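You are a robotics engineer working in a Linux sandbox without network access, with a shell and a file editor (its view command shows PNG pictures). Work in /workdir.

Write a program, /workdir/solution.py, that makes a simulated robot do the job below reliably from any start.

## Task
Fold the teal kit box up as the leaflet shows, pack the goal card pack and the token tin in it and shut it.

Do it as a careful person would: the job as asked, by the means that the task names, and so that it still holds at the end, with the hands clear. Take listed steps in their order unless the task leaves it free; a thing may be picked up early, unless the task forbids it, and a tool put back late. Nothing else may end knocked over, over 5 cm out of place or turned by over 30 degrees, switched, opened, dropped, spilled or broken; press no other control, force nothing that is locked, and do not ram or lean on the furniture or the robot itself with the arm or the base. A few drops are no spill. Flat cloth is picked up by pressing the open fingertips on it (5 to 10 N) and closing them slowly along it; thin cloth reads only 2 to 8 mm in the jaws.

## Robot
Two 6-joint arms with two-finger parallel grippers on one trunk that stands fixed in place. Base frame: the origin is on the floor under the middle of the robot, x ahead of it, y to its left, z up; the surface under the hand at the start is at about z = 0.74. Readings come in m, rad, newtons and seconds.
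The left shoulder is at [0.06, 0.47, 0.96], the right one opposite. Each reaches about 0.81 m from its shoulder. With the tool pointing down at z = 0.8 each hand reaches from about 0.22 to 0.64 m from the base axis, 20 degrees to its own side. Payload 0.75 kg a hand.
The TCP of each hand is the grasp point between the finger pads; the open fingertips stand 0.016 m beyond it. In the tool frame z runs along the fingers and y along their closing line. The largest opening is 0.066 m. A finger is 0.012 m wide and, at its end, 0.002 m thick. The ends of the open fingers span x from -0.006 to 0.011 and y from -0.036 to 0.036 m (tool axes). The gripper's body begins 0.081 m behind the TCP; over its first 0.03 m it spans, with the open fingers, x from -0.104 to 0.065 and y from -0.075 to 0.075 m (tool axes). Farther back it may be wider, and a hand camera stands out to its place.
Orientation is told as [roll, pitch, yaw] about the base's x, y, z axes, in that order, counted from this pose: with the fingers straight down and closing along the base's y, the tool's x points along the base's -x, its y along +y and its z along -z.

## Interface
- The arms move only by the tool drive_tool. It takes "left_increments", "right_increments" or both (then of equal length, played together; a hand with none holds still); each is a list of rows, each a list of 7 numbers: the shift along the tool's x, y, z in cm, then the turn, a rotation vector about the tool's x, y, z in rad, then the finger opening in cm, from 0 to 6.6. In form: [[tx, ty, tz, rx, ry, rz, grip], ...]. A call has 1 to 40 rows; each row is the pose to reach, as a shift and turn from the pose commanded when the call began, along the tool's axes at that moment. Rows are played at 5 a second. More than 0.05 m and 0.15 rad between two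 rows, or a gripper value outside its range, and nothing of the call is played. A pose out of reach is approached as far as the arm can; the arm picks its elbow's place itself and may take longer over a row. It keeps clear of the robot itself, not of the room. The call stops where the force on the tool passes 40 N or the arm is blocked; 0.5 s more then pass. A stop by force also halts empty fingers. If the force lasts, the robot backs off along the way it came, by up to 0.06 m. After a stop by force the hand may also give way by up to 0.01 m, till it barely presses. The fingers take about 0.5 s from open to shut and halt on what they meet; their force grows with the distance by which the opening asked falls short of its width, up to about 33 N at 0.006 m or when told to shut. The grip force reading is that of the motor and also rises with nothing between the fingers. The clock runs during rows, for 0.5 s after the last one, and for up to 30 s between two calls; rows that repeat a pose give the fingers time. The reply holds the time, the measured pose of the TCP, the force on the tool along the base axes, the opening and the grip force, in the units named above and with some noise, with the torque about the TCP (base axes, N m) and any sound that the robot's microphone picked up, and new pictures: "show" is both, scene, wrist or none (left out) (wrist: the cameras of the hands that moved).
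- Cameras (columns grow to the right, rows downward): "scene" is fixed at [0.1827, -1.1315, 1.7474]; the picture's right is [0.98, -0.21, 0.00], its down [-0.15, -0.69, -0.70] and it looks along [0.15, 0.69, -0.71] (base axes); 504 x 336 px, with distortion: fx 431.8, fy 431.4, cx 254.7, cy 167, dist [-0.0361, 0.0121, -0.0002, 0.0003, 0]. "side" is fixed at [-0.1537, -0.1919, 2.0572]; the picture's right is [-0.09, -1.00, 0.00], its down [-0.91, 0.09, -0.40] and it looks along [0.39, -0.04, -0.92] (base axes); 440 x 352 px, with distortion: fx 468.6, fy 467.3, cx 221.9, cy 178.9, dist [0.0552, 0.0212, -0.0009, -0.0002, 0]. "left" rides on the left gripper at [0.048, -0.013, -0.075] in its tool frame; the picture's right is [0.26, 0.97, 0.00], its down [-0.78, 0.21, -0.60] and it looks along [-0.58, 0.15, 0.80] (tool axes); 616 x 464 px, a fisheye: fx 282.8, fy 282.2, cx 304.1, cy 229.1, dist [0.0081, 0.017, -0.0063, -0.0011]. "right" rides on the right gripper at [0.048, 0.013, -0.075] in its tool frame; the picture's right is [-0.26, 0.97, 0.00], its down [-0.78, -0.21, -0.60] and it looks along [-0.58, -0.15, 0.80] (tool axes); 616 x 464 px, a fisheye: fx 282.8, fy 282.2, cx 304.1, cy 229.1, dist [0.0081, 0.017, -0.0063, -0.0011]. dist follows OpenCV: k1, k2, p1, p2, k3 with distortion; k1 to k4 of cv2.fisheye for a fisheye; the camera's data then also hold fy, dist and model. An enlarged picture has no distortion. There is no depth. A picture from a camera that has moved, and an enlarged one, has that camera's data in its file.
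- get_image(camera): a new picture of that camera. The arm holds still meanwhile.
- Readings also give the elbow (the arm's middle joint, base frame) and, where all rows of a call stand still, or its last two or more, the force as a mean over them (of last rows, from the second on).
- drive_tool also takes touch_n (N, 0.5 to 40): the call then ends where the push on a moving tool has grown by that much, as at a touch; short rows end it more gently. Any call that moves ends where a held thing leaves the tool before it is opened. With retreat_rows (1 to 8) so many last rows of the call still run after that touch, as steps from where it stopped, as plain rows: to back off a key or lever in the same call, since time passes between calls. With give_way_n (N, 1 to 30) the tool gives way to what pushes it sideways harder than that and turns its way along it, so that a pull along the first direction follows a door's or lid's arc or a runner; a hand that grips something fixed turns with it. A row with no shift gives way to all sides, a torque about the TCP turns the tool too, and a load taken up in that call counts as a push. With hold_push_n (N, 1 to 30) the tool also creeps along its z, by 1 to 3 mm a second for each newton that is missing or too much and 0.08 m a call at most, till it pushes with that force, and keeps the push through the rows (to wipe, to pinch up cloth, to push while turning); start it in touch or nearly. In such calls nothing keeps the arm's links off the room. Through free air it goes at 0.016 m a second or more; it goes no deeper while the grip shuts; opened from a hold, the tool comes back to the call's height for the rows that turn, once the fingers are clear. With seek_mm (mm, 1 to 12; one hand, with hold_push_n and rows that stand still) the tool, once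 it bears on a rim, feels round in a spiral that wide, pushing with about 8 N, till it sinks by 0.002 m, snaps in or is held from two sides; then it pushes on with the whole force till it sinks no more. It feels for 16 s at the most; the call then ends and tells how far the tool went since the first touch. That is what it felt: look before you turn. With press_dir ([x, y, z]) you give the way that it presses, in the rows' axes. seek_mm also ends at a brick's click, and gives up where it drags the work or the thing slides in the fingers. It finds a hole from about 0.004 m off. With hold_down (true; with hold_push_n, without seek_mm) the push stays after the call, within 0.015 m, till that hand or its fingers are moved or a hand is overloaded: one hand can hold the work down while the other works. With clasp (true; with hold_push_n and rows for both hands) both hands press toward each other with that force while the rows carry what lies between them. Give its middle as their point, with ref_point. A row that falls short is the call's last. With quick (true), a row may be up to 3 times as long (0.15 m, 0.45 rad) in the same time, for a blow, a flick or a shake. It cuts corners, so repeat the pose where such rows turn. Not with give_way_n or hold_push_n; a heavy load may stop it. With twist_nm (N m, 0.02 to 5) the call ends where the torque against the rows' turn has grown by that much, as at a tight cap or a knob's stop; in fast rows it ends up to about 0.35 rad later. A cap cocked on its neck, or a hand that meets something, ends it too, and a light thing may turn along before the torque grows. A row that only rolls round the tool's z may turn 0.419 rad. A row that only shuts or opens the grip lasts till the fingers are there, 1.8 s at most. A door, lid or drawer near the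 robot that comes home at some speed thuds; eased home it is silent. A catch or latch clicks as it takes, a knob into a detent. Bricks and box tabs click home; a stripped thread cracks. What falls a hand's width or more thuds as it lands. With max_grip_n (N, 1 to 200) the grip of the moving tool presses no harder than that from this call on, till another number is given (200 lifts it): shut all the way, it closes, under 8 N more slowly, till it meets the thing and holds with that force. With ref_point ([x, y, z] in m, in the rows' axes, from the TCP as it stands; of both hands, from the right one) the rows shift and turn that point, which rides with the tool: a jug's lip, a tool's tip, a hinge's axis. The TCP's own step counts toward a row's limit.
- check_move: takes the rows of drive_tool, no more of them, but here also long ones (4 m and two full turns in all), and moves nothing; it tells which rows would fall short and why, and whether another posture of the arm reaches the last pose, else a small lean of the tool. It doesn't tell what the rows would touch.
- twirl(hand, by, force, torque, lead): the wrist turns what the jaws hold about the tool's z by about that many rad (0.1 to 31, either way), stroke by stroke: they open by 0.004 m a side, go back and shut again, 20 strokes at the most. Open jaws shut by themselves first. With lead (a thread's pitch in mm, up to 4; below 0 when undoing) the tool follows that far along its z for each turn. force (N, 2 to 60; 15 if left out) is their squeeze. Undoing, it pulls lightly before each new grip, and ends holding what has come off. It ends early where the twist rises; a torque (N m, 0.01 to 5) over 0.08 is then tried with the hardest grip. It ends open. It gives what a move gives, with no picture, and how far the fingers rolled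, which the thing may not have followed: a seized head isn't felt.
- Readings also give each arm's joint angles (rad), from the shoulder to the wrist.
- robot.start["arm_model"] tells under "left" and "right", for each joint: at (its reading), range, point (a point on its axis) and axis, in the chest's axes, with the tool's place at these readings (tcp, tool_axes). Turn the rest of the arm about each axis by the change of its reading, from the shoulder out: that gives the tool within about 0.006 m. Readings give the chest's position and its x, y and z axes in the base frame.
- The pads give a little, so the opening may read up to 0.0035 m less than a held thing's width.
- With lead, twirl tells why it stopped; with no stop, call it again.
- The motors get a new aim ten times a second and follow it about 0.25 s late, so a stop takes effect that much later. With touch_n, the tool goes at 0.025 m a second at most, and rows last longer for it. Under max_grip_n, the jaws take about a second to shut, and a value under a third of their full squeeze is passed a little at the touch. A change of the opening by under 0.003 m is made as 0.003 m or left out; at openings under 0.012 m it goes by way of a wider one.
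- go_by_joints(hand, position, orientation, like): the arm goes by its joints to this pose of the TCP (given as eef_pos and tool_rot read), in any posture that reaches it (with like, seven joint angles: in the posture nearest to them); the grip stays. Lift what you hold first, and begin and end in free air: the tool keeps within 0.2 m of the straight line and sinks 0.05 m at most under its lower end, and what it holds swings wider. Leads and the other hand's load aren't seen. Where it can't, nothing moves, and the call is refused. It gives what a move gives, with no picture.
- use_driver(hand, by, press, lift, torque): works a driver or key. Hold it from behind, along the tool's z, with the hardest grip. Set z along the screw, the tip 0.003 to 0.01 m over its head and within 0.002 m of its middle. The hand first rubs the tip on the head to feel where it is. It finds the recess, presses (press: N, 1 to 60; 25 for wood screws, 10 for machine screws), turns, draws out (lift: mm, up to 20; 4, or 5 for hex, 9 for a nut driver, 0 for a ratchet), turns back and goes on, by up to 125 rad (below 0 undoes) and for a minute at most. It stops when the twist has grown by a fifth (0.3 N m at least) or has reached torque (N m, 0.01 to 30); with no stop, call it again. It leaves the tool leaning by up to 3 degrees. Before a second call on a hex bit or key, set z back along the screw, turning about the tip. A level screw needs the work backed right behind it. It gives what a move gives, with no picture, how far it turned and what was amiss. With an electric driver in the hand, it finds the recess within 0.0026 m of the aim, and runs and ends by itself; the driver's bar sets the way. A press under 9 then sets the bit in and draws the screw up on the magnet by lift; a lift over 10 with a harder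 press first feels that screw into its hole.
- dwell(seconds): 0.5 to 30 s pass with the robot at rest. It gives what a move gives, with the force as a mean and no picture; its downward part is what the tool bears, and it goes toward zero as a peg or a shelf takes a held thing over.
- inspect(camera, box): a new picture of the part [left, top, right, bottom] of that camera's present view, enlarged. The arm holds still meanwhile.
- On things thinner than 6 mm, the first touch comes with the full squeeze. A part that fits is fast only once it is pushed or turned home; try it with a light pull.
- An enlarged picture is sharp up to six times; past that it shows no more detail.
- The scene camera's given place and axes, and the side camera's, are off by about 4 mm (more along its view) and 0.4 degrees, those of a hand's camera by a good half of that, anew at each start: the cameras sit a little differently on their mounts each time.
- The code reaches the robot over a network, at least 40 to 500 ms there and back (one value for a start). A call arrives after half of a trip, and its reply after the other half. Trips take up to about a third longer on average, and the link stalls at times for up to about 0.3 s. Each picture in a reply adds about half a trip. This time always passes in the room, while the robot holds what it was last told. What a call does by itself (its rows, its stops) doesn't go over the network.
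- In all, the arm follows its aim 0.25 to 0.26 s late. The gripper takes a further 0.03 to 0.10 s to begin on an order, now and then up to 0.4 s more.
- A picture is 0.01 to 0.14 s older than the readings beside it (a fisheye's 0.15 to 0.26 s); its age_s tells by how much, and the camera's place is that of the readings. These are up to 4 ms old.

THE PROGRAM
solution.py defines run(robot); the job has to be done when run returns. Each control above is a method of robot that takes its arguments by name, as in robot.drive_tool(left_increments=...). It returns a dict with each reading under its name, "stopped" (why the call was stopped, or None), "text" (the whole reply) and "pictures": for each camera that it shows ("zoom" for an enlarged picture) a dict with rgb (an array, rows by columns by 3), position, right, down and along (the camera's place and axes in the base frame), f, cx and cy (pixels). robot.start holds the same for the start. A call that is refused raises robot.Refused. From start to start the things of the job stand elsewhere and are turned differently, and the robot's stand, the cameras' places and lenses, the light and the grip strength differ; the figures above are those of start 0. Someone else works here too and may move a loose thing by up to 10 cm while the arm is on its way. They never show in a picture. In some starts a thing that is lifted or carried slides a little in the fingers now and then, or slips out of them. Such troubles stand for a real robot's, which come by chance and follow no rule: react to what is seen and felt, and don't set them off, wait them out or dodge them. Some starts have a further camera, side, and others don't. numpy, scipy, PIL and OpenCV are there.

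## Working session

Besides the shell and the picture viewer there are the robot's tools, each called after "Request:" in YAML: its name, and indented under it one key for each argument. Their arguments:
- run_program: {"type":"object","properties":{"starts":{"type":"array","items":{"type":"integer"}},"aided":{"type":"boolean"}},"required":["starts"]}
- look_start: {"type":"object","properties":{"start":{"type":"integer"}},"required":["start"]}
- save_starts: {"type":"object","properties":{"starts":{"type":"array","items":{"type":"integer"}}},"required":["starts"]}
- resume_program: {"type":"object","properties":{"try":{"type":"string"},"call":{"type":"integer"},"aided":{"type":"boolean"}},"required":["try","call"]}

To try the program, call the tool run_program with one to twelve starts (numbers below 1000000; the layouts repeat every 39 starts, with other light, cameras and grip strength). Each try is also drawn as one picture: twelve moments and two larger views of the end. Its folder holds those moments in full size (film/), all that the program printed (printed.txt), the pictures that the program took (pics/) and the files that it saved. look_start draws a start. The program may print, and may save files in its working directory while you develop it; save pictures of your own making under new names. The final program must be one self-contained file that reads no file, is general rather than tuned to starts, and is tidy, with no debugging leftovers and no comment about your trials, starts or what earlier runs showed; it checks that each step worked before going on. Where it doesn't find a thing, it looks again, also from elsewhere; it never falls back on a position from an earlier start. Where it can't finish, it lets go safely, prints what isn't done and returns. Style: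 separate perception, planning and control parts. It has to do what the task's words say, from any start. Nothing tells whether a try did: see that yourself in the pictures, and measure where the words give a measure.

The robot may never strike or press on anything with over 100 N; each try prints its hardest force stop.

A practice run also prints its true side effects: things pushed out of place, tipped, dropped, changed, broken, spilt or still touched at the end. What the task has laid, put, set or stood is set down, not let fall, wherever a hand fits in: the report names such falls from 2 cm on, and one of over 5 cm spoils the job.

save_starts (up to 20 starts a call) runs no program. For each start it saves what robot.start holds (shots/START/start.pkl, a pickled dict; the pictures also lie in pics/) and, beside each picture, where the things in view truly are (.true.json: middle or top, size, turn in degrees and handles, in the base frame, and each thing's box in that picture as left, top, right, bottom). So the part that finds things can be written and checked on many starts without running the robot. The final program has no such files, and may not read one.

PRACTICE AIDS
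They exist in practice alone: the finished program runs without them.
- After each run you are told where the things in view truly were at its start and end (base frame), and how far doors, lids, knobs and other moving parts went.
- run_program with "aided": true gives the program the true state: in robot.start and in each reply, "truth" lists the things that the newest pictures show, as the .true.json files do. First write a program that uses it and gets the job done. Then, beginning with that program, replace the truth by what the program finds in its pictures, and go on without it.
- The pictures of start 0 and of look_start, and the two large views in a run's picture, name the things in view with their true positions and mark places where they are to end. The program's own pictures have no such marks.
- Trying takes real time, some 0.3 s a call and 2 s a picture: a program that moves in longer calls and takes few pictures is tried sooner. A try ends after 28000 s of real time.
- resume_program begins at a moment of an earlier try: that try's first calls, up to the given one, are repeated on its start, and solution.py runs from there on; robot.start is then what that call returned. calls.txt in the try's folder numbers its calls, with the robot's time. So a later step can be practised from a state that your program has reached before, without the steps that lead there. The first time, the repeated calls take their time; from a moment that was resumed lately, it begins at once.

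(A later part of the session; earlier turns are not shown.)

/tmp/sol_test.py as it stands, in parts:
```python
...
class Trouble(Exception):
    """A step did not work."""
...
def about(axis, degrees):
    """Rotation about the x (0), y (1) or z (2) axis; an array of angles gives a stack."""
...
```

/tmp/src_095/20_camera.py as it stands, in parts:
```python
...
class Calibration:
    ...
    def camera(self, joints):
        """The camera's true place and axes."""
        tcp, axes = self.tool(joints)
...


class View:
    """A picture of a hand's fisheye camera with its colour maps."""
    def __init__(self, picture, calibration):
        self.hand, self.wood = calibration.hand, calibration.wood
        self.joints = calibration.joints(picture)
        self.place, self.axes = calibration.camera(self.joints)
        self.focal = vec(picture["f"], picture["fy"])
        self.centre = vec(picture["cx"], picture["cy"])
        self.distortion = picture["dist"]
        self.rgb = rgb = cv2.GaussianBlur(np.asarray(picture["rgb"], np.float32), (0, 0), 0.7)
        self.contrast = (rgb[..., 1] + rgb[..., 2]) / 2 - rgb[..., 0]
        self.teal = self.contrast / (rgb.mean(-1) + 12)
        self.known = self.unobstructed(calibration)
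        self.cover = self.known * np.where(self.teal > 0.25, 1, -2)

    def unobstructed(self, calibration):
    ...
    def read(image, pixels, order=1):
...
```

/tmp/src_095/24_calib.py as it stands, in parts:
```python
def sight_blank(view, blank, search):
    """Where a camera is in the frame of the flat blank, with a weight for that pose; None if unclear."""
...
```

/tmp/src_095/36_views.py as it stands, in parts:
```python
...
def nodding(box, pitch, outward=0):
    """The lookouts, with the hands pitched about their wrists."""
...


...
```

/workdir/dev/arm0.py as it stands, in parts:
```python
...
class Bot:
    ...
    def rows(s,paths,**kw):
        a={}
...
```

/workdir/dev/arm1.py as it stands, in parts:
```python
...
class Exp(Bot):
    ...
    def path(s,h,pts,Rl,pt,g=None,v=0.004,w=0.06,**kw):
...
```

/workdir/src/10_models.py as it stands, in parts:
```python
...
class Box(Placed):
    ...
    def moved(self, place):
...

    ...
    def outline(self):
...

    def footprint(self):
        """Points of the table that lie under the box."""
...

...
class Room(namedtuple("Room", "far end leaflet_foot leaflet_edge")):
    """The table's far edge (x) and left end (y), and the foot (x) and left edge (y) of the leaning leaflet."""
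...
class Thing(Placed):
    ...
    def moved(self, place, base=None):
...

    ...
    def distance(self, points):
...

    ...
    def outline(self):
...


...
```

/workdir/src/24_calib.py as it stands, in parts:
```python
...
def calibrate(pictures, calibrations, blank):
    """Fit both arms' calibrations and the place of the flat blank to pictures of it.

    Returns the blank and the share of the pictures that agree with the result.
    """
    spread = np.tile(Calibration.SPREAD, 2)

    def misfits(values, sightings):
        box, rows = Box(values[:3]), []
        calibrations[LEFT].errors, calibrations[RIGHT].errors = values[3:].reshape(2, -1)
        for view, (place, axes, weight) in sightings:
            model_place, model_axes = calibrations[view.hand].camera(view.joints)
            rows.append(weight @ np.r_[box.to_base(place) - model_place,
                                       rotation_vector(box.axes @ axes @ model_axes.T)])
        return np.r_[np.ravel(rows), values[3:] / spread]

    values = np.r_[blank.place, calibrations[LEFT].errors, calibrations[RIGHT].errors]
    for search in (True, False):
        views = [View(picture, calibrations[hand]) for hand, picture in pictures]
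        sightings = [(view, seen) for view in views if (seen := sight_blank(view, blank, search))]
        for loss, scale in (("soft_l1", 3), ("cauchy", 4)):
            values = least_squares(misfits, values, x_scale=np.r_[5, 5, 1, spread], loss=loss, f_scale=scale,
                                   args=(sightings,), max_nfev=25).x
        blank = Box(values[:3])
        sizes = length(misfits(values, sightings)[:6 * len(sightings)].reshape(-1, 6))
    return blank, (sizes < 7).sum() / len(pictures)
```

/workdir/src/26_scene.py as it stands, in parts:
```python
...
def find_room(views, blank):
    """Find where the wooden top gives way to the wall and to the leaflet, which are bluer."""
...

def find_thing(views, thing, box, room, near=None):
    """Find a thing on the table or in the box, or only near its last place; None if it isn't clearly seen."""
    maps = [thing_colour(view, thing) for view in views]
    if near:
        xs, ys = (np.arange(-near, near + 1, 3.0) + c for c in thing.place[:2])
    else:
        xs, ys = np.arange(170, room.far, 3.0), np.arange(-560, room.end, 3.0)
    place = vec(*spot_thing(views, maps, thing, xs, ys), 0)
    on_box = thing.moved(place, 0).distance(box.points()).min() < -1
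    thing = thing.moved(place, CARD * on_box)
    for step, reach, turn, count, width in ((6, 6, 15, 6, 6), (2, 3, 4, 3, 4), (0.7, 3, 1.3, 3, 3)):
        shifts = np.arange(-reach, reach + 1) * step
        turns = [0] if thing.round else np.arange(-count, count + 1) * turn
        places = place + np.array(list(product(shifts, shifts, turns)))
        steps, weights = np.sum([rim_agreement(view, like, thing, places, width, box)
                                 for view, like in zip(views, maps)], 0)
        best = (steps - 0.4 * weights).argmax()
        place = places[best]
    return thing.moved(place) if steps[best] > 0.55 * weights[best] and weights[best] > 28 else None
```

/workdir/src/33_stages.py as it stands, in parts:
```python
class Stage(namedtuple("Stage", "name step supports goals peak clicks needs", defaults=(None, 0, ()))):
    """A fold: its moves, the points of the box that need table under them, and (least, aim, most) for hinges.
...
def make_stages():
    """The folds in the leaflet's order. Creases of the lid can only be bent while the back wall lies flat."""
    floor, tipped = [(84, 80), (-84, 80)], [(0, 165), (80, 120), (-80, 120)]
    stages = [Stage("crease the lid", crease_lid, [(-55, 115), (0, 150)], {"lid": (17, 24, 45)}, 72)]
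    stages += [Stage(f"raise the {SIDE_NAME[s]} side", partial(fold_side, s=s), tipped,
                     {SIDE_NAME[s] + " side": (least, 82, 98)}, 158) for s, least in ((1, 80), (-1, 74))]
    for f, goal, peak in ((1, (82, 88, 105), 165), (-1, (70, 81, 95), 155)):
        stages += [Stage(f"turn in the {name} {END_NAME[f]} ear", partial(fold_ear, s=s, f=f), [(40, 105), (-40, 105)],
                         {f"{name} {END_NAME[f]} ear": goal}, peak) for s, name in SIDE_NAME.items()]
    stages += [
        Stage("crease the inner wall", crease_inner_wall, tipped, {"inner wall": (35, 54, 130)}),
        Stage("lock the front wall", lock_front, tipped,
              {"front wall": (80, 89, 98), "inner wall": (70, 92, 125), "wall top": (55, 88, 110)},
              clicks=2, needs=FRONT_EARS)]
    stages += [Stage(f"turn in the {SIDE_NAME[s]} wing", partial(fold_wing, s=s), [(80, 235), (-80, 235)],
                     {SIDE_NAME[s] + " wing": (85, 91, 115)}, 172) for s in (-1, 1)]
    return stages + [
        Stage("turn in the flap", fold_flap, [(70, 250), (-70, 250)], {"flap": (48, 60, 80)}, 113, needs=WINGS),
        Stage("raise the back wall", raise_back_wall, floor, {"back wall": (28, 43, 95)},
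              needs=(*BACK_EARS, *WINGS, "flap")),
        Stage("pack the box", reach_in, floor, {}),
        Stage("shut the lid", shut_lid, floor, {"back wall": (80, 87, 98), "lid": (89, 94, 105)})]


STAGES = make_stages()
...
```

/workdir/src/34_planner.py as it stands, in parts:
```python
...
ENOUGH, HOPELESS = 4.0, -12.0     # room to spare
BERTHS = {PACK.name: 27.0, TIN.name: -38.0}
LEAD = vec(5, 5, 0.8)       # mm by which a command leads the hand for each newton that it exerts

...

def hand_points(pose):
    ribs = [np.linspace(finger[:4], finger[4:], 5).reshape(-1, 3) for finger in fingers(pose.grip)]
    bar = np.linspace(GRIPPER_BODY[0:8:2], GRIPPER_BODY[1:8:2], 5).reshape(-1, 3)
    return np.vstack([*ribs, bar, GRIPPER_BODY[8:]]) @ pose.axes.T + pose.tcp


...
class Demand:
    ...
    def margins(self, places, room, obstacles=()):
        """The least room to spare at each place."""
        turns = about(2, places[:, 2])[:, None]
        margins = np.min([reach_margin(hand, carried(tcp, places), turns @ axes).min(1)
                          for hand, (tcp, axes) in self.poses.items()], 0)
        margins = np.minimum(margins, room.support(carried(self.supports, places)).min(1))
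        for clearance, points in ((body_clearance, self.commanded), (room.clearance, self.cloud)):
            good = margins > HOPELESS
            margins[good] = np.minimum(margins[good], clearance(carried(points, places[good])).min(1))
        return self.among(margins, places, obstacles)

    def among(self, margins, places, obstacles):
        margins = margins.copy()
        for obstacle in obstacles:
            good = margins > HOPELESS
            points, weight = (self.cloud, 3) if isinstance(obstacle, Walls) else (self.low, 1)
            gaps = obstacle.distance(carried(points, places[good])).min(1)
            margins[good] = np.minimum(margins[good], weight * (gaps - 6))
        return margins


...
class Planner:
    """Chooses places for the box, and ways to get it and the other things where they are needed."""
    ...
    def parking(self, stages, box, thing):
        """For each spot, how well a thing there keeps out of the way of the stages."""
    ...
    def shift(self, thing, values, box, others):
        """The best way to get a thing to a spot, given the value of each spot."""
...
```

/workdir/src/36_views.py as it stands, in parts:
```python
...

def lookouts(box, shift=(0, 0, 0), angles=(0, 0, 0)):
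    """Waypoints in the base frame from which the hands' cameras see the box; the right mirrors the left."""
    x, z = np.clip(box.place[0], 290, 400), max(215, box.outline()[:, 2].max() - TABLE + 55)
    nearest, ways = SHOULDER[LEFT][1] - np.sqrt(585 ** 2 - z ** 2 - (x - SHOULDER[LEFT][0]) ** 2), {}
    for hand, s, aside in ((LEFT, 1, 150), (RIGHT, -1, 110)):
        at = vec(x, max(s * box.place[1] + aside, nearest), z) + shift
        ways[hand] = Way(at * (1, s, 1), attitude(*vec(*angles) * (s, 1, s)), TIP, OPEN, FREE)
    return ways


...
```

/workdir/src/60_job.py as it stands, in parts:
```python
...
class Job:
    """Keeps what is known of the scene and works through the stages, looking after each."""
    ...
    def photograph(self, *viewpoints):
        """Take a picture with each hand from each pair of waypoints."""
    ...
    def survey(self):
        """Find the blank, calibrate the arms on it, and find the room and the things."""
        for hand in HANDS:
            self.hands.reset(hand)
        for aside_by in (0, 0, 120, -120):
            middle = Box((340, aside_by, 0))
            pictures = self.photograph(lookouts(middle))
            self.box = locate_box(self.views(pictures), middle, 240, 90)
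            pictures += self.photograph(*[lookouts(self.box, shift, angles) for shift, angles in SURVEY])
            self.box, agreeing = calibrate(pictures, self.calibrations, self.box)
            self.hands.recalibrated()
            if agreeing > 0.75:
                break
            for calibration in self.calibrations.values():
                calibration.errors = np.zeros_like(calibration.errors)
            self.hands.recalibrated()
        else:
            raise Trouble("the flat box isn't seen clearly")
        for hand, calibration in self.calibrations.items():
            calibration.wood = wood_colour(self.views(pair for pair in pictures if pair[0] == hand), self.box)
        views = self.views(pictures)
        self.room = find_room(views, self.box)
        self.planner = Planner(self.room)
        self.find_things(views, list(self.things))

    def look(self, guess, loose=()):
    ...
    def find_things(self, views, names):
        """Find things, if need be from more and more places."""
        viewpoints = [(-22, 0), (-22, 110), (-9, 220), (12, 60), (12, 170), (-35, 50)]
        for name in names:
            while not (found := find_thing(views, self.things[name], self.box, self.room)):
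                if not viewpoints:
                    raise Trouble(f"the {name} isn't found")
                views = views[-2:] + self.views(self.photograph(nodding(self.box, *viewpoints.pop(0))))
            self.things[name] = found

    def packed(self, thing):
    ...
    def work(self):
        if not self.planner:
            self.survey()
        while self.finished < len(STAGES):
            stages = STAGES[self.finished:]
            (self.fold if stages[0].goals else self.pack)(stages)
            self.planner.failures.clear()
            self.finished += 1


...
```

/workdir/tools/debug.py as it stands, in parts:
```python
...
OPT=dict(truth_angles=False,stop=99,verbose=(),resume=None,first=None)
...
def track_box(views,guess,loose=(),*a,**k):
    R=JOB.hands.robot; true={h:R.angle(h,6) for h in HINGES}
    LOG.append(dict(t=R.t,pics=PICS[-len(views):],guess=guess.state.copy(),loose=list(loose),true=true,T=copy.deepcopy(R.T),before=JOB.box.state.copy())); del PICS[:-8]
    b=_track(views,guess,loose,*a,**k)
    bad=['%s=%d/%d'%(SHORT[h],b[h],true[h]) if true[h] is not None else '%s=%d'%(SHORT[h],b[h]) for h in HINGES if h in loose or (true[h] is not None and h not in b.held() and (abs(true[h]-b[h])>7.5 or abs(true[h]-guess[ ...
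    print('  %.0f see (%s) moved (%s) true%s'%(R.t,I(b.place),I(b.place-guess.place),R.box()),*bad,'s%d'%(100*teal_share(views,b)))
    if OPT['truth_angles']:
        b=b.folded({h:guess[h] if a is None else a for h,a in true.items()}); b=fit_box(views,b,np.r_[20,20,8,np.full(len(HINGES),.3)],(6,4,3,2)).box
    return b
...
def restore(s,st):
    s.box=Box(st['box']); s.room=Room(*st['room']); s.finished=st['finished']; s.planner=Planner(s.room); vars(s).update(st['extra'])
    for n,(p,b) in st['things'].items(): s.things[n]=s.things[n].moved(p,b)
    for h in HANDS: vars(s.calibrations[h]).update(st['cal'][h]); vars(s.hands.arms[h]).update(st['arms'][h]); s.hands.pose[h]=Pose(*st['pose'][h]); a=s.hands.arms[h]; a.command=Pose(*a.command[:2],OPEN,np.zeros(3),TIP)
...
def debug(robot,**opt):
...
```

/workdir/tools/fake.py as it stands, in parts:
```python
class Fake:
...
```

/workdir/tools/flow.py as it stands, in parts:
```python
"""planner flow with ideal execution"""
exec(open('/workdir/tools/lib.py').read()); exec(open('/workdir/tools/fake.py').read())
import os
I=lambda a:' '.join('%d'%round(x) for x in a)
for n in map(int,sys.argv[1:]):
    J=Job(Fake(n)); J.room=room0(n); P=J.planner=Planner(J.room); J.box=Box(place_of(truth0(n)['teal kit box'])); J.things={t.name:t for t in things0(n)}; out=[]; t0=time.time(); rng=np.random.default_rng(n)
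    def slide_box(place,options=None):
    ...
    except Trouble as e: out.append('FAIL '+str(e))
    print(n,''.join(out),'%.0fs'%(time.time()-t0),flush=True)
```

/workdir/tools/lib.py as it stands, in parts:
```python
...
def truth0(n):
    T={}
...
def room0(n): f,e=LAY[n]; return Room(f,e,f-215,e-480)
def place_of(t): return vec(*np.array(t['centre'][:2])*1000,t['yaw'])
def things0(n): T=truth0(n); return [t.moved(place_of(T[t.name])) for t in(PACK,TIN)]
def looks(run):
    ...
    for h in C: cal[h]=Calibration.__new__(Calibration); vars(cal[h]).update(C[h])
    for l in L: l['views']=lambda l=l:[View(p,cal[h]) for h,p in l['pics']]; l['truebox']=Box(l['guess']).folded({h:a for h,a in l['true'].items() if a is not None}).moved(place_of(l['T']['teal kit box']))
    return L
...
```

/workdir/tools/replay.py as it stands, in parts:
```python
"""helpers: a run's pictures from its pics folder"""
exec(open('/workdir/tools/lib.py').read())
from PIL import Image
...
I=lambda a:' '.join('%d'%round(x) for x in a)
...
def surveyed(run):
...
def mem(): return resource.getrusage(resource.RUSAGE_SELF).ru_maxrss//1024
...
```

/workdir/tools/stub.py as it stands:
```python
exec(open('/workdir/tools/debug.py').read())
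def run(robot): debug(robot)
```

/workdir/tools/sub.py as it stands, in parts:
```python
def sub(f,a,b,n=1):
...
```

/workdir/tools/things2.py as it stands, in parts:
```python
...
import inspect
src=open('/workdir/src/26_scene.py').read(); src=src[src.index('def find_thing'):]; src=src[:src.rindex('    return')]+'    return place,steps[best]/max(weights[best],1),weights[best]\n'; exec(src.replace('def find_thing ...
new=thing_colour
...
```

```bash
cd /workdir && cat > /tmp/e.py <<'EOF'
import sys
sys.path.insert(0,'/workdir/tools')
from sub import sub
sub('src/33_stages.py','''    stages += [Stage(f"raise the {SIDE_NAME[s]} side", partial(fold_side, s=s), tipped,
                     {SIDE_NAME[s] + " side": (least, 82, 98)}, 158) for s, least in ((1, 80), (-1, 74))]
''','''    for s, least in ((1, 80), (-1, 74)):
        side, step = SIDE_NAME[s] + " side", partial(fold_side, s=s)
        stages += [Stage(f"crease the {side}", step, tipped, {side: (30, 48, 98)}, 100),
                   Stage(f"raise the {side}", step, tipped, {side: (least, 82, 98)}, 158)]
''')
sub('src/34_planner.py','''        """The least room to spare at each place."""
        turns''','''        """The least room to spare at each place."""
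        if len(places) > BATCH:
            return np.concatenate([self.margins(part, room, obstacles) for part in batches(places)])
        turns''')
sub('src/34_planner.py','''    def among(self, margins, places, obstacles):
        margins = margins.copy()
''','''    def among(self, margins, places, obstacles):
        """The margins that are left when obstacles stand about."""
        if len(places) > BATCH:
            return np.concatenate([self.among(*parts, obstacles) for parts in zip(batches(margins), batches(places))])
        margins = margins.copy()
''')
sub('src/34_planner.py','''def hand_points(pose):''','''def batches(rows):
    return [rows[first:first + BATCH] for first in range(0, len(rows), BATCH)]


def hand_points(pose):''')
sub('src/34_planner.py','''BERTHS = {''','''BATCH = 500                       # places that are weighed at once
BERTHS = {''')
sub('src/34_planner.py','''LEAD = vec(5, 5, 0.8)       # mm''','''LEAD = vec(5, 5, 0.8)             # mm''')
sub('src/20_camera.py','''        self.cover = self.known * np.where(self.teal > 0.25, 1, -2)
''','''        self.cover = self.known * np.where(self.teal > 0.25, 1, -2).astype(np.float32)
''')
sub('src/24_calib.py','''        for view, (place, axes, weight) in sightings:
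            model_place, model_axes = calibrations[view.hand].camera(view.joints)
''','''        for hand, joints, place, axes, weight in sightings:
            model_place, model_axes = calibrations[hand].camera(joints)
''')
sub('src/24_calib.py','''        views = [View(picture, calibrations[hand]) for hand, picture in pictures]
        sightings = [(view, seen) for view in views if (seen := sight_blank(view, blank, search))]
''','''        views = (View(picture, calibrations[hand]) for hand, picture in pictures)
        sightings = [(view.hand, view.joints, *seen) for view in views if (seen := sight_blank(view, blank, search))]
''')
sub('src/26_scene.py','''def find_thing(views, thing, box, room, near=None):
    """Find a thing on the table or in the box, or only near its last place; None if it isn't clearly seen."""''','''def find_thing(views, thing, box, room, near=None, least=0.55):
    """Find a thing on the table or in the box, or only near its last place; None if too little of its rim shows."""''')
sub('src/26_scene.py','''steps[best] > 0.55 * weights[best]''','''steps[best] > least * weights[best]''')
sub('src/60_job.py','''        """Find things, if need be from more and more places."""
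        viewpoints = [(-22, 0), (-22, 110), (-9, 220), (12, 60), (12, 170), (-35, 50)]
        for name in names:
            while not (found := find_thing(views, self.things[name], self.box, self.room)):
                if not viewpoints:
                    raise Trouble(f"the {name} isn't found")
                views = views[-2:] + self.views(self.photograph(nodding(self.box, *viewpoints.pop(0))))
            self.things[name] = found
''','''        """Find things, if need be from more and more places; at last a thing that is partly in glare will do."""
        for name in names:
            search = [(*viewpoint, least) for least in (0.55, 0.35) for viewpoint in SEARCH]
            found = find_thing(views, self.things[name], self.box, self.room)
            while not found:
                if not search:
                    raise Trouble(f"the {name} isn't found")
                pitch, outward, least = search.pop(0)
                views = views[-2:] + self.views(self.photograph(nodding(self.box, pitch, outward)))
                found = find_thing(views, self.things[name], self.box, self.room, least=least)
            self.things[name] = found
''')
sub('src/36_views.py','''

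def lookouts(''','''
# Pitches of the hands, and their shifts outward, from which they look for a thing that isn't seen.
SEARCH = [(12, 60), (-22, 0), (-22, 110), (-9, 220), (12, 170), (-35, 50)]


def lookouts(''')
EOF
python3 /tmp/e.py; cat > /tmp/t.py <<'EOF'
exec(open('/workdir/tools/replay.py').read())
t=time.time(); print(mem())
P,C,box,agree=surveyed('096_start52'); print(I(box.place),agree,mem(),time.time()-t)
V=[View(p,C[h]) for h,p in P]; print(mem())
room=find_room(V,box); print(I(room),mem(),time.time()-t)
pl=Planner(room); print(mem(),time.time()-t)
th=[find_thing(V,th,box,room) for th in (PACK,TIN)]; print(mem())
pl.shift(th[0],pl.parking(STAGES,box,th[0]),box,th[1:]); print(mem(),time.time()-t)
EOF
python3 /tmp/t.py
```

```text
96
313 -37 -9 1.0 195 4.294947385787964
268
638 228 426 -246 271 4.846609354019165
312 8.038604021072388
312
312 9.498470783233643
```

```bash
cd /workdir && cat > /tmp/e.py <<'EOF'
import sys
sys.path.insert(0,'/workdir/tools')
from sub import sub
sub('src/60_job.py','''        self.planner = Planner(self.room)
        self.find_things(views, list(self.things))
''','''        self.find_things(views, list(self.things))
''')
sub('src/60_job.py','''            self.survey()
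''','''            self.survey()
            self.planner = Planner(self.room)
''')
sub('tools/debug.py','''pics=PICS[-len(views):],''','''pics=[(h,dict(p,rgb=cv2.imencode('.png',np.asarray(p['rgb']))[1])) for h,p in PICS[-len(views):]],''')
sub('tools/debug.py','''s.finished=st['finished']; s.planner''','''s.finished=st['finished']+OPT.get('shift',0); s.planner''')
sub('tools/lib.py','''    for l in L: l['views']''','''    for l in L: l['pics']=[(h,p if np.ndim(p['rgb'])==3 else dict(p,rgb=cv2.imdecode(p['rgb'],1))) for h,p in l['pics']]
    for l in L: l['views']''')
sub('tools/flow.py','''    J=Job(Fake(n)); J.room=room0(n); P=J.planner=Planner(J.room); J.box=Box(place_of(truth0(n)['teal kit box'])); J.things={t.name:t for t in things0(n)}; out=[];''','''    J=Job(Fake(n if n<20 else 0)); J.room,J.box,th=layout(n); P=J.planner=Planner(J.room); J.things={t.name:t for t in th}; out=[];''')
sub('tools/flow.py','''for n in map(int,sys.argv[1:]):''','''def layout(n):
    if n<20: return room0(n),Box(place_of(truth0(n)['teal kit box'])),things0(n)
    u=np.random.default_rng(n).uniform
    while 1:
        f,e=u(580,740),u(130,350); b=Box((f+u(-380,-288),e+u(-385,-188),u(-41,41)))
        if b.place[0]>245 and -180<b.place[1]<125: break
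    R=Room(f,e,f-212,e-482)
    while 1:
        th=[t.moved((f+u(-175,-65),e+u(-372,-80),u(-180,180))) for t in(PACK,TIN)]
        if min(t.distance(b.footprint()).min() for t in th)>8 and th[0].distance(th[1].outline()).min()>35: return R,b,th
for n in map(int,sys.argv[1:]):''')
sub('tools/flow.py','''    print(n,''.join(out),''','''    print(n,I(J.room[:2]),''.join(out),''')
EOF
python3 /tmp/e.py; export OMP_NUM_THREADS=1 OPENBLAS_NUM_THREADS=1; (timeout 560 python3 tools/flow.py $(seq 100 139) > /tmp/a.txt 2>&1 & timeout 560 python3 tools/flow.py $(seq 140 179) > /tmp/b.txt 2>&1; wait); cat /tmp/a.txt /tmp/b.txt > /tmp/all.txt; wc -l /tmp/all.txt; grep -E "FAIL|Error|m-[5-9]|m-[1-9][0-9]|h-[1-9][0-9]|sw-|RM-" /tmp/all.txt | cut -c1-330
```

```text
71 /tmp/all.txt
101 731 209 > 0 1 2>(h-12) 3 4 5 6> 7> 8> 9>> 10> 11> 12 13 14 pack>[glP35m-9 52 14][gl0][tr50 56 -12][tr14]> 16 14s
108 717 269 > 0 1 2> 3 4 5 6> 7> 8> 9>> 10> 11> 12 13 14 pack>[tl27]FAIL could not pack the box 11s
112 599 316 [glP35 52 24]>(sw0)(h-2) 0[glP35 52 16][tl50 56 6]> 1 2> 3 4:m7> 5:m6>(sw-2) 6> 7> 8:m5> 9>(sw2)>> 10:m-7>(sw-5) 11> 12 13> 14 pack>[gl27 48 24][gl14m-11][tl40m-8 46 6][tl0] 16 23s
117 720 165 > 0> 1 2> 3 4> 5 6> 7 8> 9>> 10> 11> 12 13 14 pack>[gr0]FAIL could not pack the box 9s
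126 596 310 [gr27m-5 30 -30]> 0> 1 2>(h-3) 3 4>(h-5) 5:m5> 6> 7> 8>(h-2) 9>>> 10:m0> 11> 12 13> 14 pack>[gr0][tl14 46 8][tl0] 16 11s
127 674 341 >(sw-2)(h-8) 0:m5> 1 2> 3 4 5> 6> 7> 8> 9>> 10> 11> 12 13 14 pack>[gl14 54 24][gl0m-2][tl40 52 8][tl14] 16 25s
132 603 307 [gl0 48 22]> 0:m6>(RM4) 1:m6 2:m6>(h-7) 3:m6 4:m6>(h-7) 5>>(sw2) 6:m-5> 7>(h-3) 8:m6>(h-6) 9[gl27 52 -2]>>> 10:m0> 11:m6> 12 13> 14 pack>[gl27m1][tl14] 16 40s
142 584 154 [gl14 50 6]> 0> 1 2>(h-7) 3 4>(h-7) 5:m4>[gl14 50 4]>(sw0)(RM7) 6:m-6[glP35 50 6]>(sw-8) 7[gl14 50 8]>(h-7) 8:m-2>(h-9) 9>>> 10>(sw0)> 11:m7> 12 13> 14 pack>[gl27 46 6][gl0][tl40] 16 28s
144 592 337 [gl50 54 2]>(sw0) 0> 1 2> 3:m5 4:m5[tl14 46 30]>(RM7) 5:m5>[tl0 48 30] 6:m2>> 7> 8:m7> 9>>> 10:m-6> 11> 12 13> 14 pack>[gl40m-8 46 6][gl0][tl0] 16 20s
147 738 302 > 0> 1 2> 3 4 5 6> 7> 8> 9>> 10> 11> 12 13 14 pack>[tl14]FAIL could not pack the box 12s
150 581 335 [tr27 30 -30][gl50 52 18]> 0[gl40m-1 52 -6]> 1 2> 3 4>(sw-1) 5:m0> 6:m7> 7>(sw1) 8:m-2>> 9>>> 10:m-32> 11> 12 13> 14 pack>[gl50m2 44 18][gl0][tr14]> 16 20s
155 630 313 [gl14 56 14]> 0> 1 2>(h-7) 3:m4 4:m4>(h-5) 5> 6> 7> 8:m3>(h-4) 9>(h-3)>> 10:m3>(sw0)> 11:m5> 12 13 14 pack>[gl27 50 24][gl14m-11][tl14] 16 19s
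158 735 301 > 0> 1 2> 3 4 5> 6> 7> 8> 9>> 10> 11> 12 13 14 pack>[tl14]FAIL could not pack the box 13s
160 669 260 > 0 1 2> 3 4 5> 6:m5> 7> 8> 9>> 10:m6> 11> 12 13 14 pack>[gl27 54 20][gl0m-10][tl14] 16 18s
164 592 208 [tr0 32 -38]>(h-11) 0> 1 2>(h-4) 3>(h-8) 4>(h-6) 5> 6:m4> 7> 8:m6> 9>(h-1)>> 10> 11> 12 13> 14 pack>[grP35m1 46 -10][gr0][tr0] 16 9s
170 736 136 > 0 1 2>(h-3) 3 4 5> 6 7> 8 9>>> 10> 11> 12 13 14 pack>[tr27]FAIL could not pack the box 10s
172 607 333 [gl40 54 -4][tl50 56 8]> 0> 1 2> 3 4> 5> 6 7> 8:m6> 9>>> 10:m-7>(h1) 11> 12 13> 14 pack>[gl50 48 14][gl0m2][tl40m0 46 4][tl14] 16 14s
174 727 313 >(h-2) 0> 1 2> 3 4 5> 6 7> 8> 9>> 10> 11> 12 13 14 pack>[gr40 44 -16][gr0][tl50m-6 58 14][tl14]> 16 16s
176 725 163  0> 1 2> 3 4 5 6> 7 8> 9>> 10> 11> 12 13 14 pack>[gr27][tr50m-9 54 -8][tr14]> 16 9s
```

```bash
cd /workdir && ls src tools && wc -l src/* && cat src/34_planner.py
```

```text
src:
00_head.py
10_models.py
12_hand.py
20_camera.py
22_tracker.py
24_calib.py
26_scene.py
30_mover.py
32_steps.py
33_stages.py
34_planner.py
36_views.py
50_control.py
60_job.py

tools:
__pycache__
an4.py
an4b.py
bind.py
brief.py
brief.sh
build.py
clear.py
colour_data.py
corner.py
debug.py
dry.py
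fake.py
flow.py
holder.py
last.sh
lay.py
lib.py
loads.py
lock.sh
maps.py
marks.py
mont.py
par.sh
probe.py
replay.py
resets.py
seg.py
stub.py
sub.py
things.py
things2.py
top.py
track.py
wing_holder.py
    86 src/00_head.py
   306 src/10_models.py
    21 src/12_hand.py
    90 src/20_camera.py
   194 src/22_tracker.py
    42 src/24_calib.py
   103 src/26_scene.py
    77 src/30_mover.py
   400 src/32_steps.py
   193 src/33_stages.py
   365 src/34_planner.py
    33 src/36_views.py
   226 src/50_control.py
   268 src/60_job.py
  2404 total
# ======================================================================================
# Planning: where on the table each step can be done
# ======================================================================================

PLACES = np.array(list(product(np.arange(250, 461, 14), np.arange(-200, 181, 14), np.arange(-42, 43, 6))), float)
SPOTS = np.array(list(product(np.arange(260, 641, 20), np.arange(-440, 321, 20), np.arange(0, 360, 30))), float)
ENOUGH, HOPELESS = 4.0, -12.0     # room to spare
BATCH = 500                       # places that are weighed at once
BERTHS = {PACK.name: 27.0, TIN.name: -38.0}
LEAD = vec(5, 5, 0.8)             # mm by which a command leads the hand for each newton that it exerts


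class Rehearsal(Mover):
    """Records the poses of a step without a robot."""

    def __init__(self, work):
        super().__init__()
        self.work, self.poses = work, {hand: [] for hand in HANDS}

    def play(self, paths, **_):
        for hand, path in paths.items():
            self.poses[hand] += path
            self.pose[hand] = path[-1]

    def approach(self, **ways):
        self.play({hand: [self.goal(self.pose[hand], way)] for hand, way in ways.items()})

    def tip(self, hand):
        return self.aim(hand)

    def width(self, hand):
        return self.pose[hand].grip

    def load(self, hand):
        return length(self.pose[hand].force)

    def missing(self, _):
        return np.zeros(3)


def thinned(rows, cell):
    """The indices of one row for each occupied cell."""
    return np.unique(np.round(rows / cell), axis=0, return_index=True)[1]


def batches(rows):
    return [rows[first:first + BATCH] for first in range(0, len(rows), BATCH)]


def hand_points(pose):
    ribs = [np.linspace(finger[:4], finger[4:], 5).reshape(-1, 3) for finger in fingers(pose.grip)]
    bar = np.linspace(GRIPPER_BODY[0:8:2], GRIPPER_BODY[1:8:2], 5).reshape(-1, 3)
    return np.vstack([*ribs, bar, GRIPPER_BODY[8:]]) @ pose.axes.T + pose.tcp


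def reach_margin(hand, tcp, axes):
    """How far poses are from the arm's limits, at 3 mm for a degree."""
    joints = inverse(hand, tcp, axes) / DEG
    low, high = vec(-170, -100, 22, -168, 13, -168), vec(170, 67, 160, 168, 122, 168)
    return 3 * np.minimum(joints - low, high - joints).min(-1)


def carried(points, places):
    """Points that ride with the work, for each of its places (x, y, yaw)."""
    moved = points @ about(2, -places[:, 2]) + np.c_[places[:, :2], np.zeros(len(places))][:, None]
    return moved.astype(np.float32)


class Walls:
    """The box as an obstacle: its panels from some height up, and the space under them."""

    def __init__(self, box, lowest=8):
        points = np.vstack([box.points(), box.outline()])
        points = points[points[:, 2] > TABLE + lowest]
        points = np.vstack([points - depth * UP for depth in range(0, 170, 8)])
        self.tree = cKDTree(points[points[:, 2] > TABLE])

    def distance(self, points):
        return np.minimum(self.tree.query(points, distance_upper_bound=50)[0], 50)


class Demand:
    """What moves ask of the work's place: reach for the arms, free room, and table under some of its points."""

    def __init__(self, step, work, supports=((0, 0),), solid=True):
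        rehearsal = Rehearsal(work.moved((0, 0, 0)))
        step(rehearsal)
        self.poses, cloud, commanded = {}, [rehearsal.work.outline()] if solid else [], []
        for hand, poses in rehearsal.poses.items():
            if poses:
                tcp, axes = np.array([pose.tcp for pose in poses]), np.array([pose.axes for pose in poses])
                keep = thinned(np.c_[tcp, 200 * axes[..., 2], 100 * axes[..., 0]], 30)
                self.poses[hand] = tcp[keep], axes[keep]
                cloud += [hand_points(pose) for pose in poses]
                commanded += [hand_points(pose) + LEAD * pose.force for pose in poses]
        cell = 16 if solid else 1
        self.cloud, commanded = (points[thinned(points, cell)] for points in map(np.vstack, (cloud, commanded)))
        self.commanded = commanded[commanded[:, 2] < TABLE + 130]
        self.low = self.cloud[self.cloud[:, 2] < TABLE + 45]
        if solid:
            low = np.vstack([rehearsal.work.footprint(), self.low])
            self.low = low[thinned(low, 16)]
        self.supports = np.array([(*point, TABLE) for point in supports], float)

    @classmethod
    def of_hold(cls, hold, work, force=FREE):
        def step(hands):
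            hands.approach(**{hold.hand: hover(hold)})
            hands.approach(**{hold.hand: hold.way._replace(force=force)})
        return cls(step, work, solid=False)

    def margins(self, places, room, obstacles=()):
        """The least room to spare at each place."""
        if len(places) > BATCH:
            return np.concatenate([self.margins(part, room, obstacles) for part in batches(places)])
        turns = about(2, places[:, 2])[:, None]
        margins = np.min([reach_margin(hand, carried(tcp, places), turns @ axes).min(1)
                          for hand, (tcp, axes) in self.poses.items()], 0)
        margins = np.minimum(margins, room.support(carried(self.supports, places)).min(1))
        for clearance, points in ((body_clearance, self.commanded), (room.clearance, self.cloud)):
            good = margins > HOPELESS
            margins[good] = np.minimum(margins[good], clearance(carried(points, places[good])).min(1))
        return self.among(margins, places, obstacles)

    def among(self, margins, places, obstacles):
        """The margins that are left when obstacles stand about."""
        if len(places) > BATCH:
            return np.concatenate([self.among(*parts, obstacles) for parts in zip(batches(margins), batches(places))])
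        margins = margins.copy()
        for obstacle in obstacles:
            good = margins > HOPELESS
            points, weight = (self.cloud, 3) if isinstance(obstacle, Walls) else (self.low, 1)
            gaps = obstacle.distance(carried(points, places[good])).min(1)
            margins[good] = np.minimum(margins[good], weight * (gaps - 6))
        return margins


def alike(thing, place):
    """All places at which the thing lies just the same."""
    return np.array([place + (0, 0, turn) for turn in range(0, 360, 30 if thing.round else 180)])


def toward(first, last):
    """The last place, with its yaw counted the short way from the first."""
    return vec(*last[:2], first[2] + wrap(last[2] - first[2]))


def risk(margin):
    """What little room to spare takes off a plan's score."""
    return 2 * np.maximum(6 - margin, 0)


class Shift(namedtuple("Shift", "score thing hold place base")):
    """A planned shift: the thing (turned as the hold needs it), and the place and height where it ends."""

    def matters(self):
        change = self.place - self.thing.place
        return length(change[:2]) > 15 or (abs(change[2]) > 15 and not self.thing.round)


class Planner:
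    """Chooses places for the box, and ways to get it and the other things where they are needed."""

    def __init__(self, room):
        self.room, self.demands, self.maps, self.failures = room, {}, {}, Counter()
        box = Box()
        for stage in STAGES:
            self.demands[stage.name] = Demand(stage.act, box, stage.supports)
            self.maps[stage.name] = self.demands[stage.name].margins(PLACES, room)
            box = stage.expected(box)

    def learn(self, holds, before, after, place, ran):
        """Note holds that have failed to get something near to its place, so that others are tried."""
        if not ran or length(after.place[:2] - place[:2]) > max(20, length(before.place[:2] - place[:2]) / 2):
            self.failures.update(hold.kind(before) for hold in holds)

    def distrust(self, hold, work):
        return 9 * self.failures[hold.kind(work)]

    def margins(self, stage, things):
        return self.demands[stage.name].among(self.maps[stage.name], PLACES, things)

    def margin(self, stage, place, things):
        return self.demands[stage.name].margins(place[None], self.room, things)[0]

    def suits(self, stage, place, things):
        """Whether the box can stay where it is."""
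        margin = self.margin(stage, place, things)
        return margin >= min(ENOUGH, self.margins(stage, things).max() - 8) and margin > HOPELESS

    def station(self, stages, box, things):
        """A place that suits the first stage and as many as possible of those after it, with a free way to it."""
        score = self.margins(stages[0], things)
        wanted = min(14, score.max() - 3)
        for stage in stages[1:]:
            both = np.minimum(score, self.margins(stage, things))
            if both.max() < wanted:
                break
            score = both
        score = np.minimum(score, 26) - 0.02 * length(PLACES[:, :2] - box.place[:2]) - 0.08 * np.abs(PLACES[:, 2])
        outline = box.moved((0, 0, 0)).outline()[::3]
        outline = np.vstack([outline, outline * (1, 1, 0) + TABLE * UP])

        def way_there(i):
            swept = carried(outline, between_places(box.place, PLACES[i], 20)[1:])
            return min(self.room.clearance(swept).min(), *[thing.distance(swept).min() - 6 for thing in things], 0)

        place = PLACES[max(np.argsort(-score)[:80], key=lambda i: score[i] + way_there(i))]
        around = place + np.array(list(product((0, -4, 4, -8, 8), (0, -4, 4, -8, 8), (0, -3, 3))))
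        return around[np.minimum(self.demands[stages[0].name].margins(around, self.room, things), 10).argmax()]

    def in_the_way(self, stages, box, things):
        """The thing that lies on the box or leaves too little room for one of the stages, if any."""
        for thing in things:
            if thing.distance(box.footprint()).min() < -8:
                return thing
        for stage in stages:
            free = self.maps[stage.name].max()
            if things and self.margins(stage, things).max() < min(free - 6, 3):
                return min(things, key=lambda thing: self.margins(stage, [thing]).max())
        return None

    def box_move(self, options, box, place, things):
        """The best of some sets of holds for sliding the box to a place, and how far they should take it."""
        holds = {id(hold): hold for holds in options for hold in holds}
        walls = Walls(box.moved((0, 0, 0)), 52 if options[0][0].grips else 8)

        def margin(hold, end):
            demand = Demand.of_hold(hold, box, dragging(box, hold, end))
            gap = walls.distance(demand.cloud).min()
            from_walls = 2 * (gap - 12) if hold.grips else 5 * (gap - 2)
            least = demand.margins(between_places(box.place, end, 30), self.room, things).min()
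            return min(least, from_walls, 15) - 0.05 * tilt(hold) - self.distrust(hold, box)

        moves = []
        for end, detour in ((place, 0), (box.place + 0.55 * (place - box.place), 12)):
            margins = {key: margin(hold, end) for key, hold in holds.items()}
            for option in options:
                scores = [margins[id(hold)] for hold in option]
                moves.append((0.8 * min(scores) + 0.2 * max(scores) - detour, option, end))
            if max(move[0] for move in moves) > -8:
                break
        return max(moves, key=lambda move: move[0])[1:]

    def parking(self, stages, box, thing):
        """For each spot, how well a thing there keeps out of the way of the stages."""
        clouds = [box.footprint()]
        for i, stage in enumerate(stages):
            if not self.suits(stage, box.place, []):
                box = box.moved(self.station(stages[i:], box, []))
            clouds.append(carried(self.demands[stage.name].low, box.place[None])[0])
        tree = cKDTree(np.vstack(clouds)[:, :2])
        rims = carried(thing.rim(count=12), SPOTS)[..., :2]
        return np.minimum(tree.query(rims)[0].min(1), tree.query(SPOTS[:, :2])[0] - min(thing.half)) / 2 - 4

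    def shift(self, thing, values, box, others):
        """The best way to get a thing to a spot, given the value of each spot."""
        obstacles = [Walls(box), *others]
        flat = thing.moved((0, 0, 0), 0)
        values = np.minimum(np.minimum(values, 14), self.lying(flat, SPOTS, box, others))
        spots, values = SPOTS[values > 2 * HOPELESS], values[values > 2 * HOPELESS]
        options = []
        for hold in grips_on(thing) + holds_on_top(thing) * int(thing.base == 0):
            demand, starts = Demand.of_hold(hold, thing), alike(thing, thing.place)
            at_starts = demand.margins(starts, self.room, obstacles)
            if at_starts.max() > HOPELESS:
                at_spots = demand.margins(spots, self.room, obstacles)
                for start, at_start in zip(starts, at_starts):
                    turns = np.abs(wrap(spots[:, 2] - start[2]))
                    gains = values - 0.012 * length(spots[:, :2] - start[:2]) - 0.03 * turns - 0.04 * tilt(hold) \
                        - 6 * (not hold.grips) - 99 * (turns > (130 if hold.grips else 65)) - self.distrust(hold, thing)
                    scores = gains - risk(np.minimum(at_spots, at_start))
                    options += [(scores[i], gains[i], hold, demand, start, toward(start, spots[i]))
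                                for i in np.argsort(-scores)[:8] if min(at_spots[i], at_start) > HOPELESS]
        best = None
        for score, gain, hold, demand, start, place in sorted(options, key=lambda option: -option[0])[:400]:
            if best and best.score >= score:
                break
            margin = self.on_the_way(thing.moved(start), hold, demand, place, box, others)
            score = min(score, gain - risk(margin))
            if margin > HOPELESS and (not best or score > best.score):
                best = Shift(score, thing.moved(start), hold, place, 0.0)
        return best

    def on_the_way(self, thing, hold, demand, place, box, others):
        """The least room that a thing and the hand have to spare while it is shifted."""
        flat = thing.moved((0, 0, 0), 0)
        if hold.grips:
            path, obstacles = self.route(thing.place, place, box, others)[::2, :3], [Walls(box, 50)]
            room = self.room.clearance(carried(flat.outline(), path)).min(1)
        else:
            path, obstacles = between_places(thing.place, place, 25), [Walls(box), *others]
            room = self.lying(flat, path, box, others)
        return min(demand.margins(path, self.room, obstacles).min(), 3 * (room.min() - min(room[0], 0)) + 10)

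    def lying(self, thing, places, box, others):
        """The room that a thing would have round it on the table."""
        rims = carried(thing.moved((0, 0, 0)).outline()[48::3], places)
        return np.min([self.room.clearance(rims), self.room.support(rims) - 10,
                       *[obstacle.distance(rims) - 14 for obstacle in (Walls(box, 0), *others)]], 0).min(1)

    @staticmethod
    def berth(thing, box, others):
        """A thing's place in the box, which is its usual one unless something lies there, and the gap round it."""
        reach, usual = vec(69, 52) - thing.half, vec(BERTHS[thing.name], 0)
        spots = np.array([usual, *product(*(np.linspace(-r, r, 15) for r in reach))])
        places = np.c_[box.to_base(np.c_[spots, np.zeros(len(spots))])[:, :2], np.full(len(spots), box.place[2])]
        rims = carried(thing.moved((0, 0, 0), 0).outline(), places)
        gaps = np.min([np.full(len(spots), 8.0), *[other.distance(rims).min(1) for other in others]], 0)
        best = (gaps - 0.02 * length(spots - usual)).argmax()
        return places[best], gaps[best]

    def packings(self, thing, target, box, others):
        """Holds that can set a thing down at its target in the box: margin, hold and place."""
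        obstacles, inside = [Walls(box), *others], thing.moved(target, CARD)
        places = alike(thing, target)
        for hold, inside_hold in zip(grips_on(thing), grips_on(inside)):
            demand = Demand.of_hold(inside_hold, inside)
            margins = demand.margins(places, self.room, obstacles)
            yield from ((margin, hold, place) for margin, place in zip(margins, places) if margin > -6)

    def packing(self, thing, target, box, others):
        """The best way to pack a thing from where it lies."""
        best, starts = None, alike(thing, thing.place)
        for margin, hold, place in self.packings(thing, target, box, others):
            demand = Demand.of_hold(hold, thing)
            for start, at_start in zip(starts, demand.margins(starts, self.room, [Walls(box), *others])):
                end = toward(start, place)
                cost = 0.02 * abs(end[2] - start[2]) + 0.04 * tilt(hold) + self.distrust(hold, thing)
                score = min(margin + 6, at_start, 20) - cost
                if score > (best.score if best else HOPELESS):
                    score = min(score, self.on_the_way(thing.moved(start), hold, demand, end, box, others))
                if score > (best.score if best else HOPELESS):
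                    best = Shift(score, thing.moved(start), hold, end, CARD)
        return best

    def staging(self, thing, target, box, others):
        """For each spot, how well a thing could be packed from there."""
        values, flat, at_spots = np.full(len(SPOTS), -99.0), thing.moved((0, 0, 0), 0), {}
        for margin, hold, place in list(self.packings(flat, target, box, others)):
            if id(hold) not in at_spots:
                at_spots[id(hold)] = Demand.of_hold(hold, flat).margins(SPOTS, self.room, [Walls(box), *others])
            turns = np.abs(wrap(SPOTS[:, 2] - place[2]))
            values = np.maximum(values, np.minimum(at_spots[id(hold)] - 8, margin + 6) - 99 * (turns > 95))
        values = values.reshape(-1, 12)
        return np.max([np.roll(values, k, 1) for k in range(0, 12, 1 if thing.round else 6)], 0).ravel()

    def route(self, start, end, box, others):
        """Rows of (x, y, yaw, height) that keep a carried thing low, and clear of the leaflet, the lid and all else."""
        corners, yaw = [start, end], (start[2] + end[2]) / 2
        bend = vec(self.room.leaflet_foot - 95, self.room.leaflet_edge + 90, yaw)
        u, v, _ = box.to_own((*start[:2], TABLE))
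        if min(start[1], end[1]) < bend[1] - 60 and max(start[0], end[0]) > bend[0] + 30:
            corners.insert(1, bend)
        elif v > 30 and u > FLOOR_U and length(end[:2] - box.place[:2]) < FLOOR_U:
            corners[1:1] = [vec(*box.to_base((PASSING, at, 0))[:2], start[2]) for at in (max(v - 30, 20), 20)]
        places = np.vstack([between_places(a, b, 14) for a, b in zip(corners, corners[1:])])
        points = np.vstack([box.points(), box.outline(), *[other.outline() for other in others]])
        points = points[points[:, 2] < TABLE + 50]
        near = length(places[:, None, :2] - points[:, :2]) < 78
        return np.c_[places, 11 + np.where(near, points[:, 2] - TABLE, 0).max(1)]


def tilt(hold):
    return np.arccos(-hold.way.axes[2, 2]) / DEG
```

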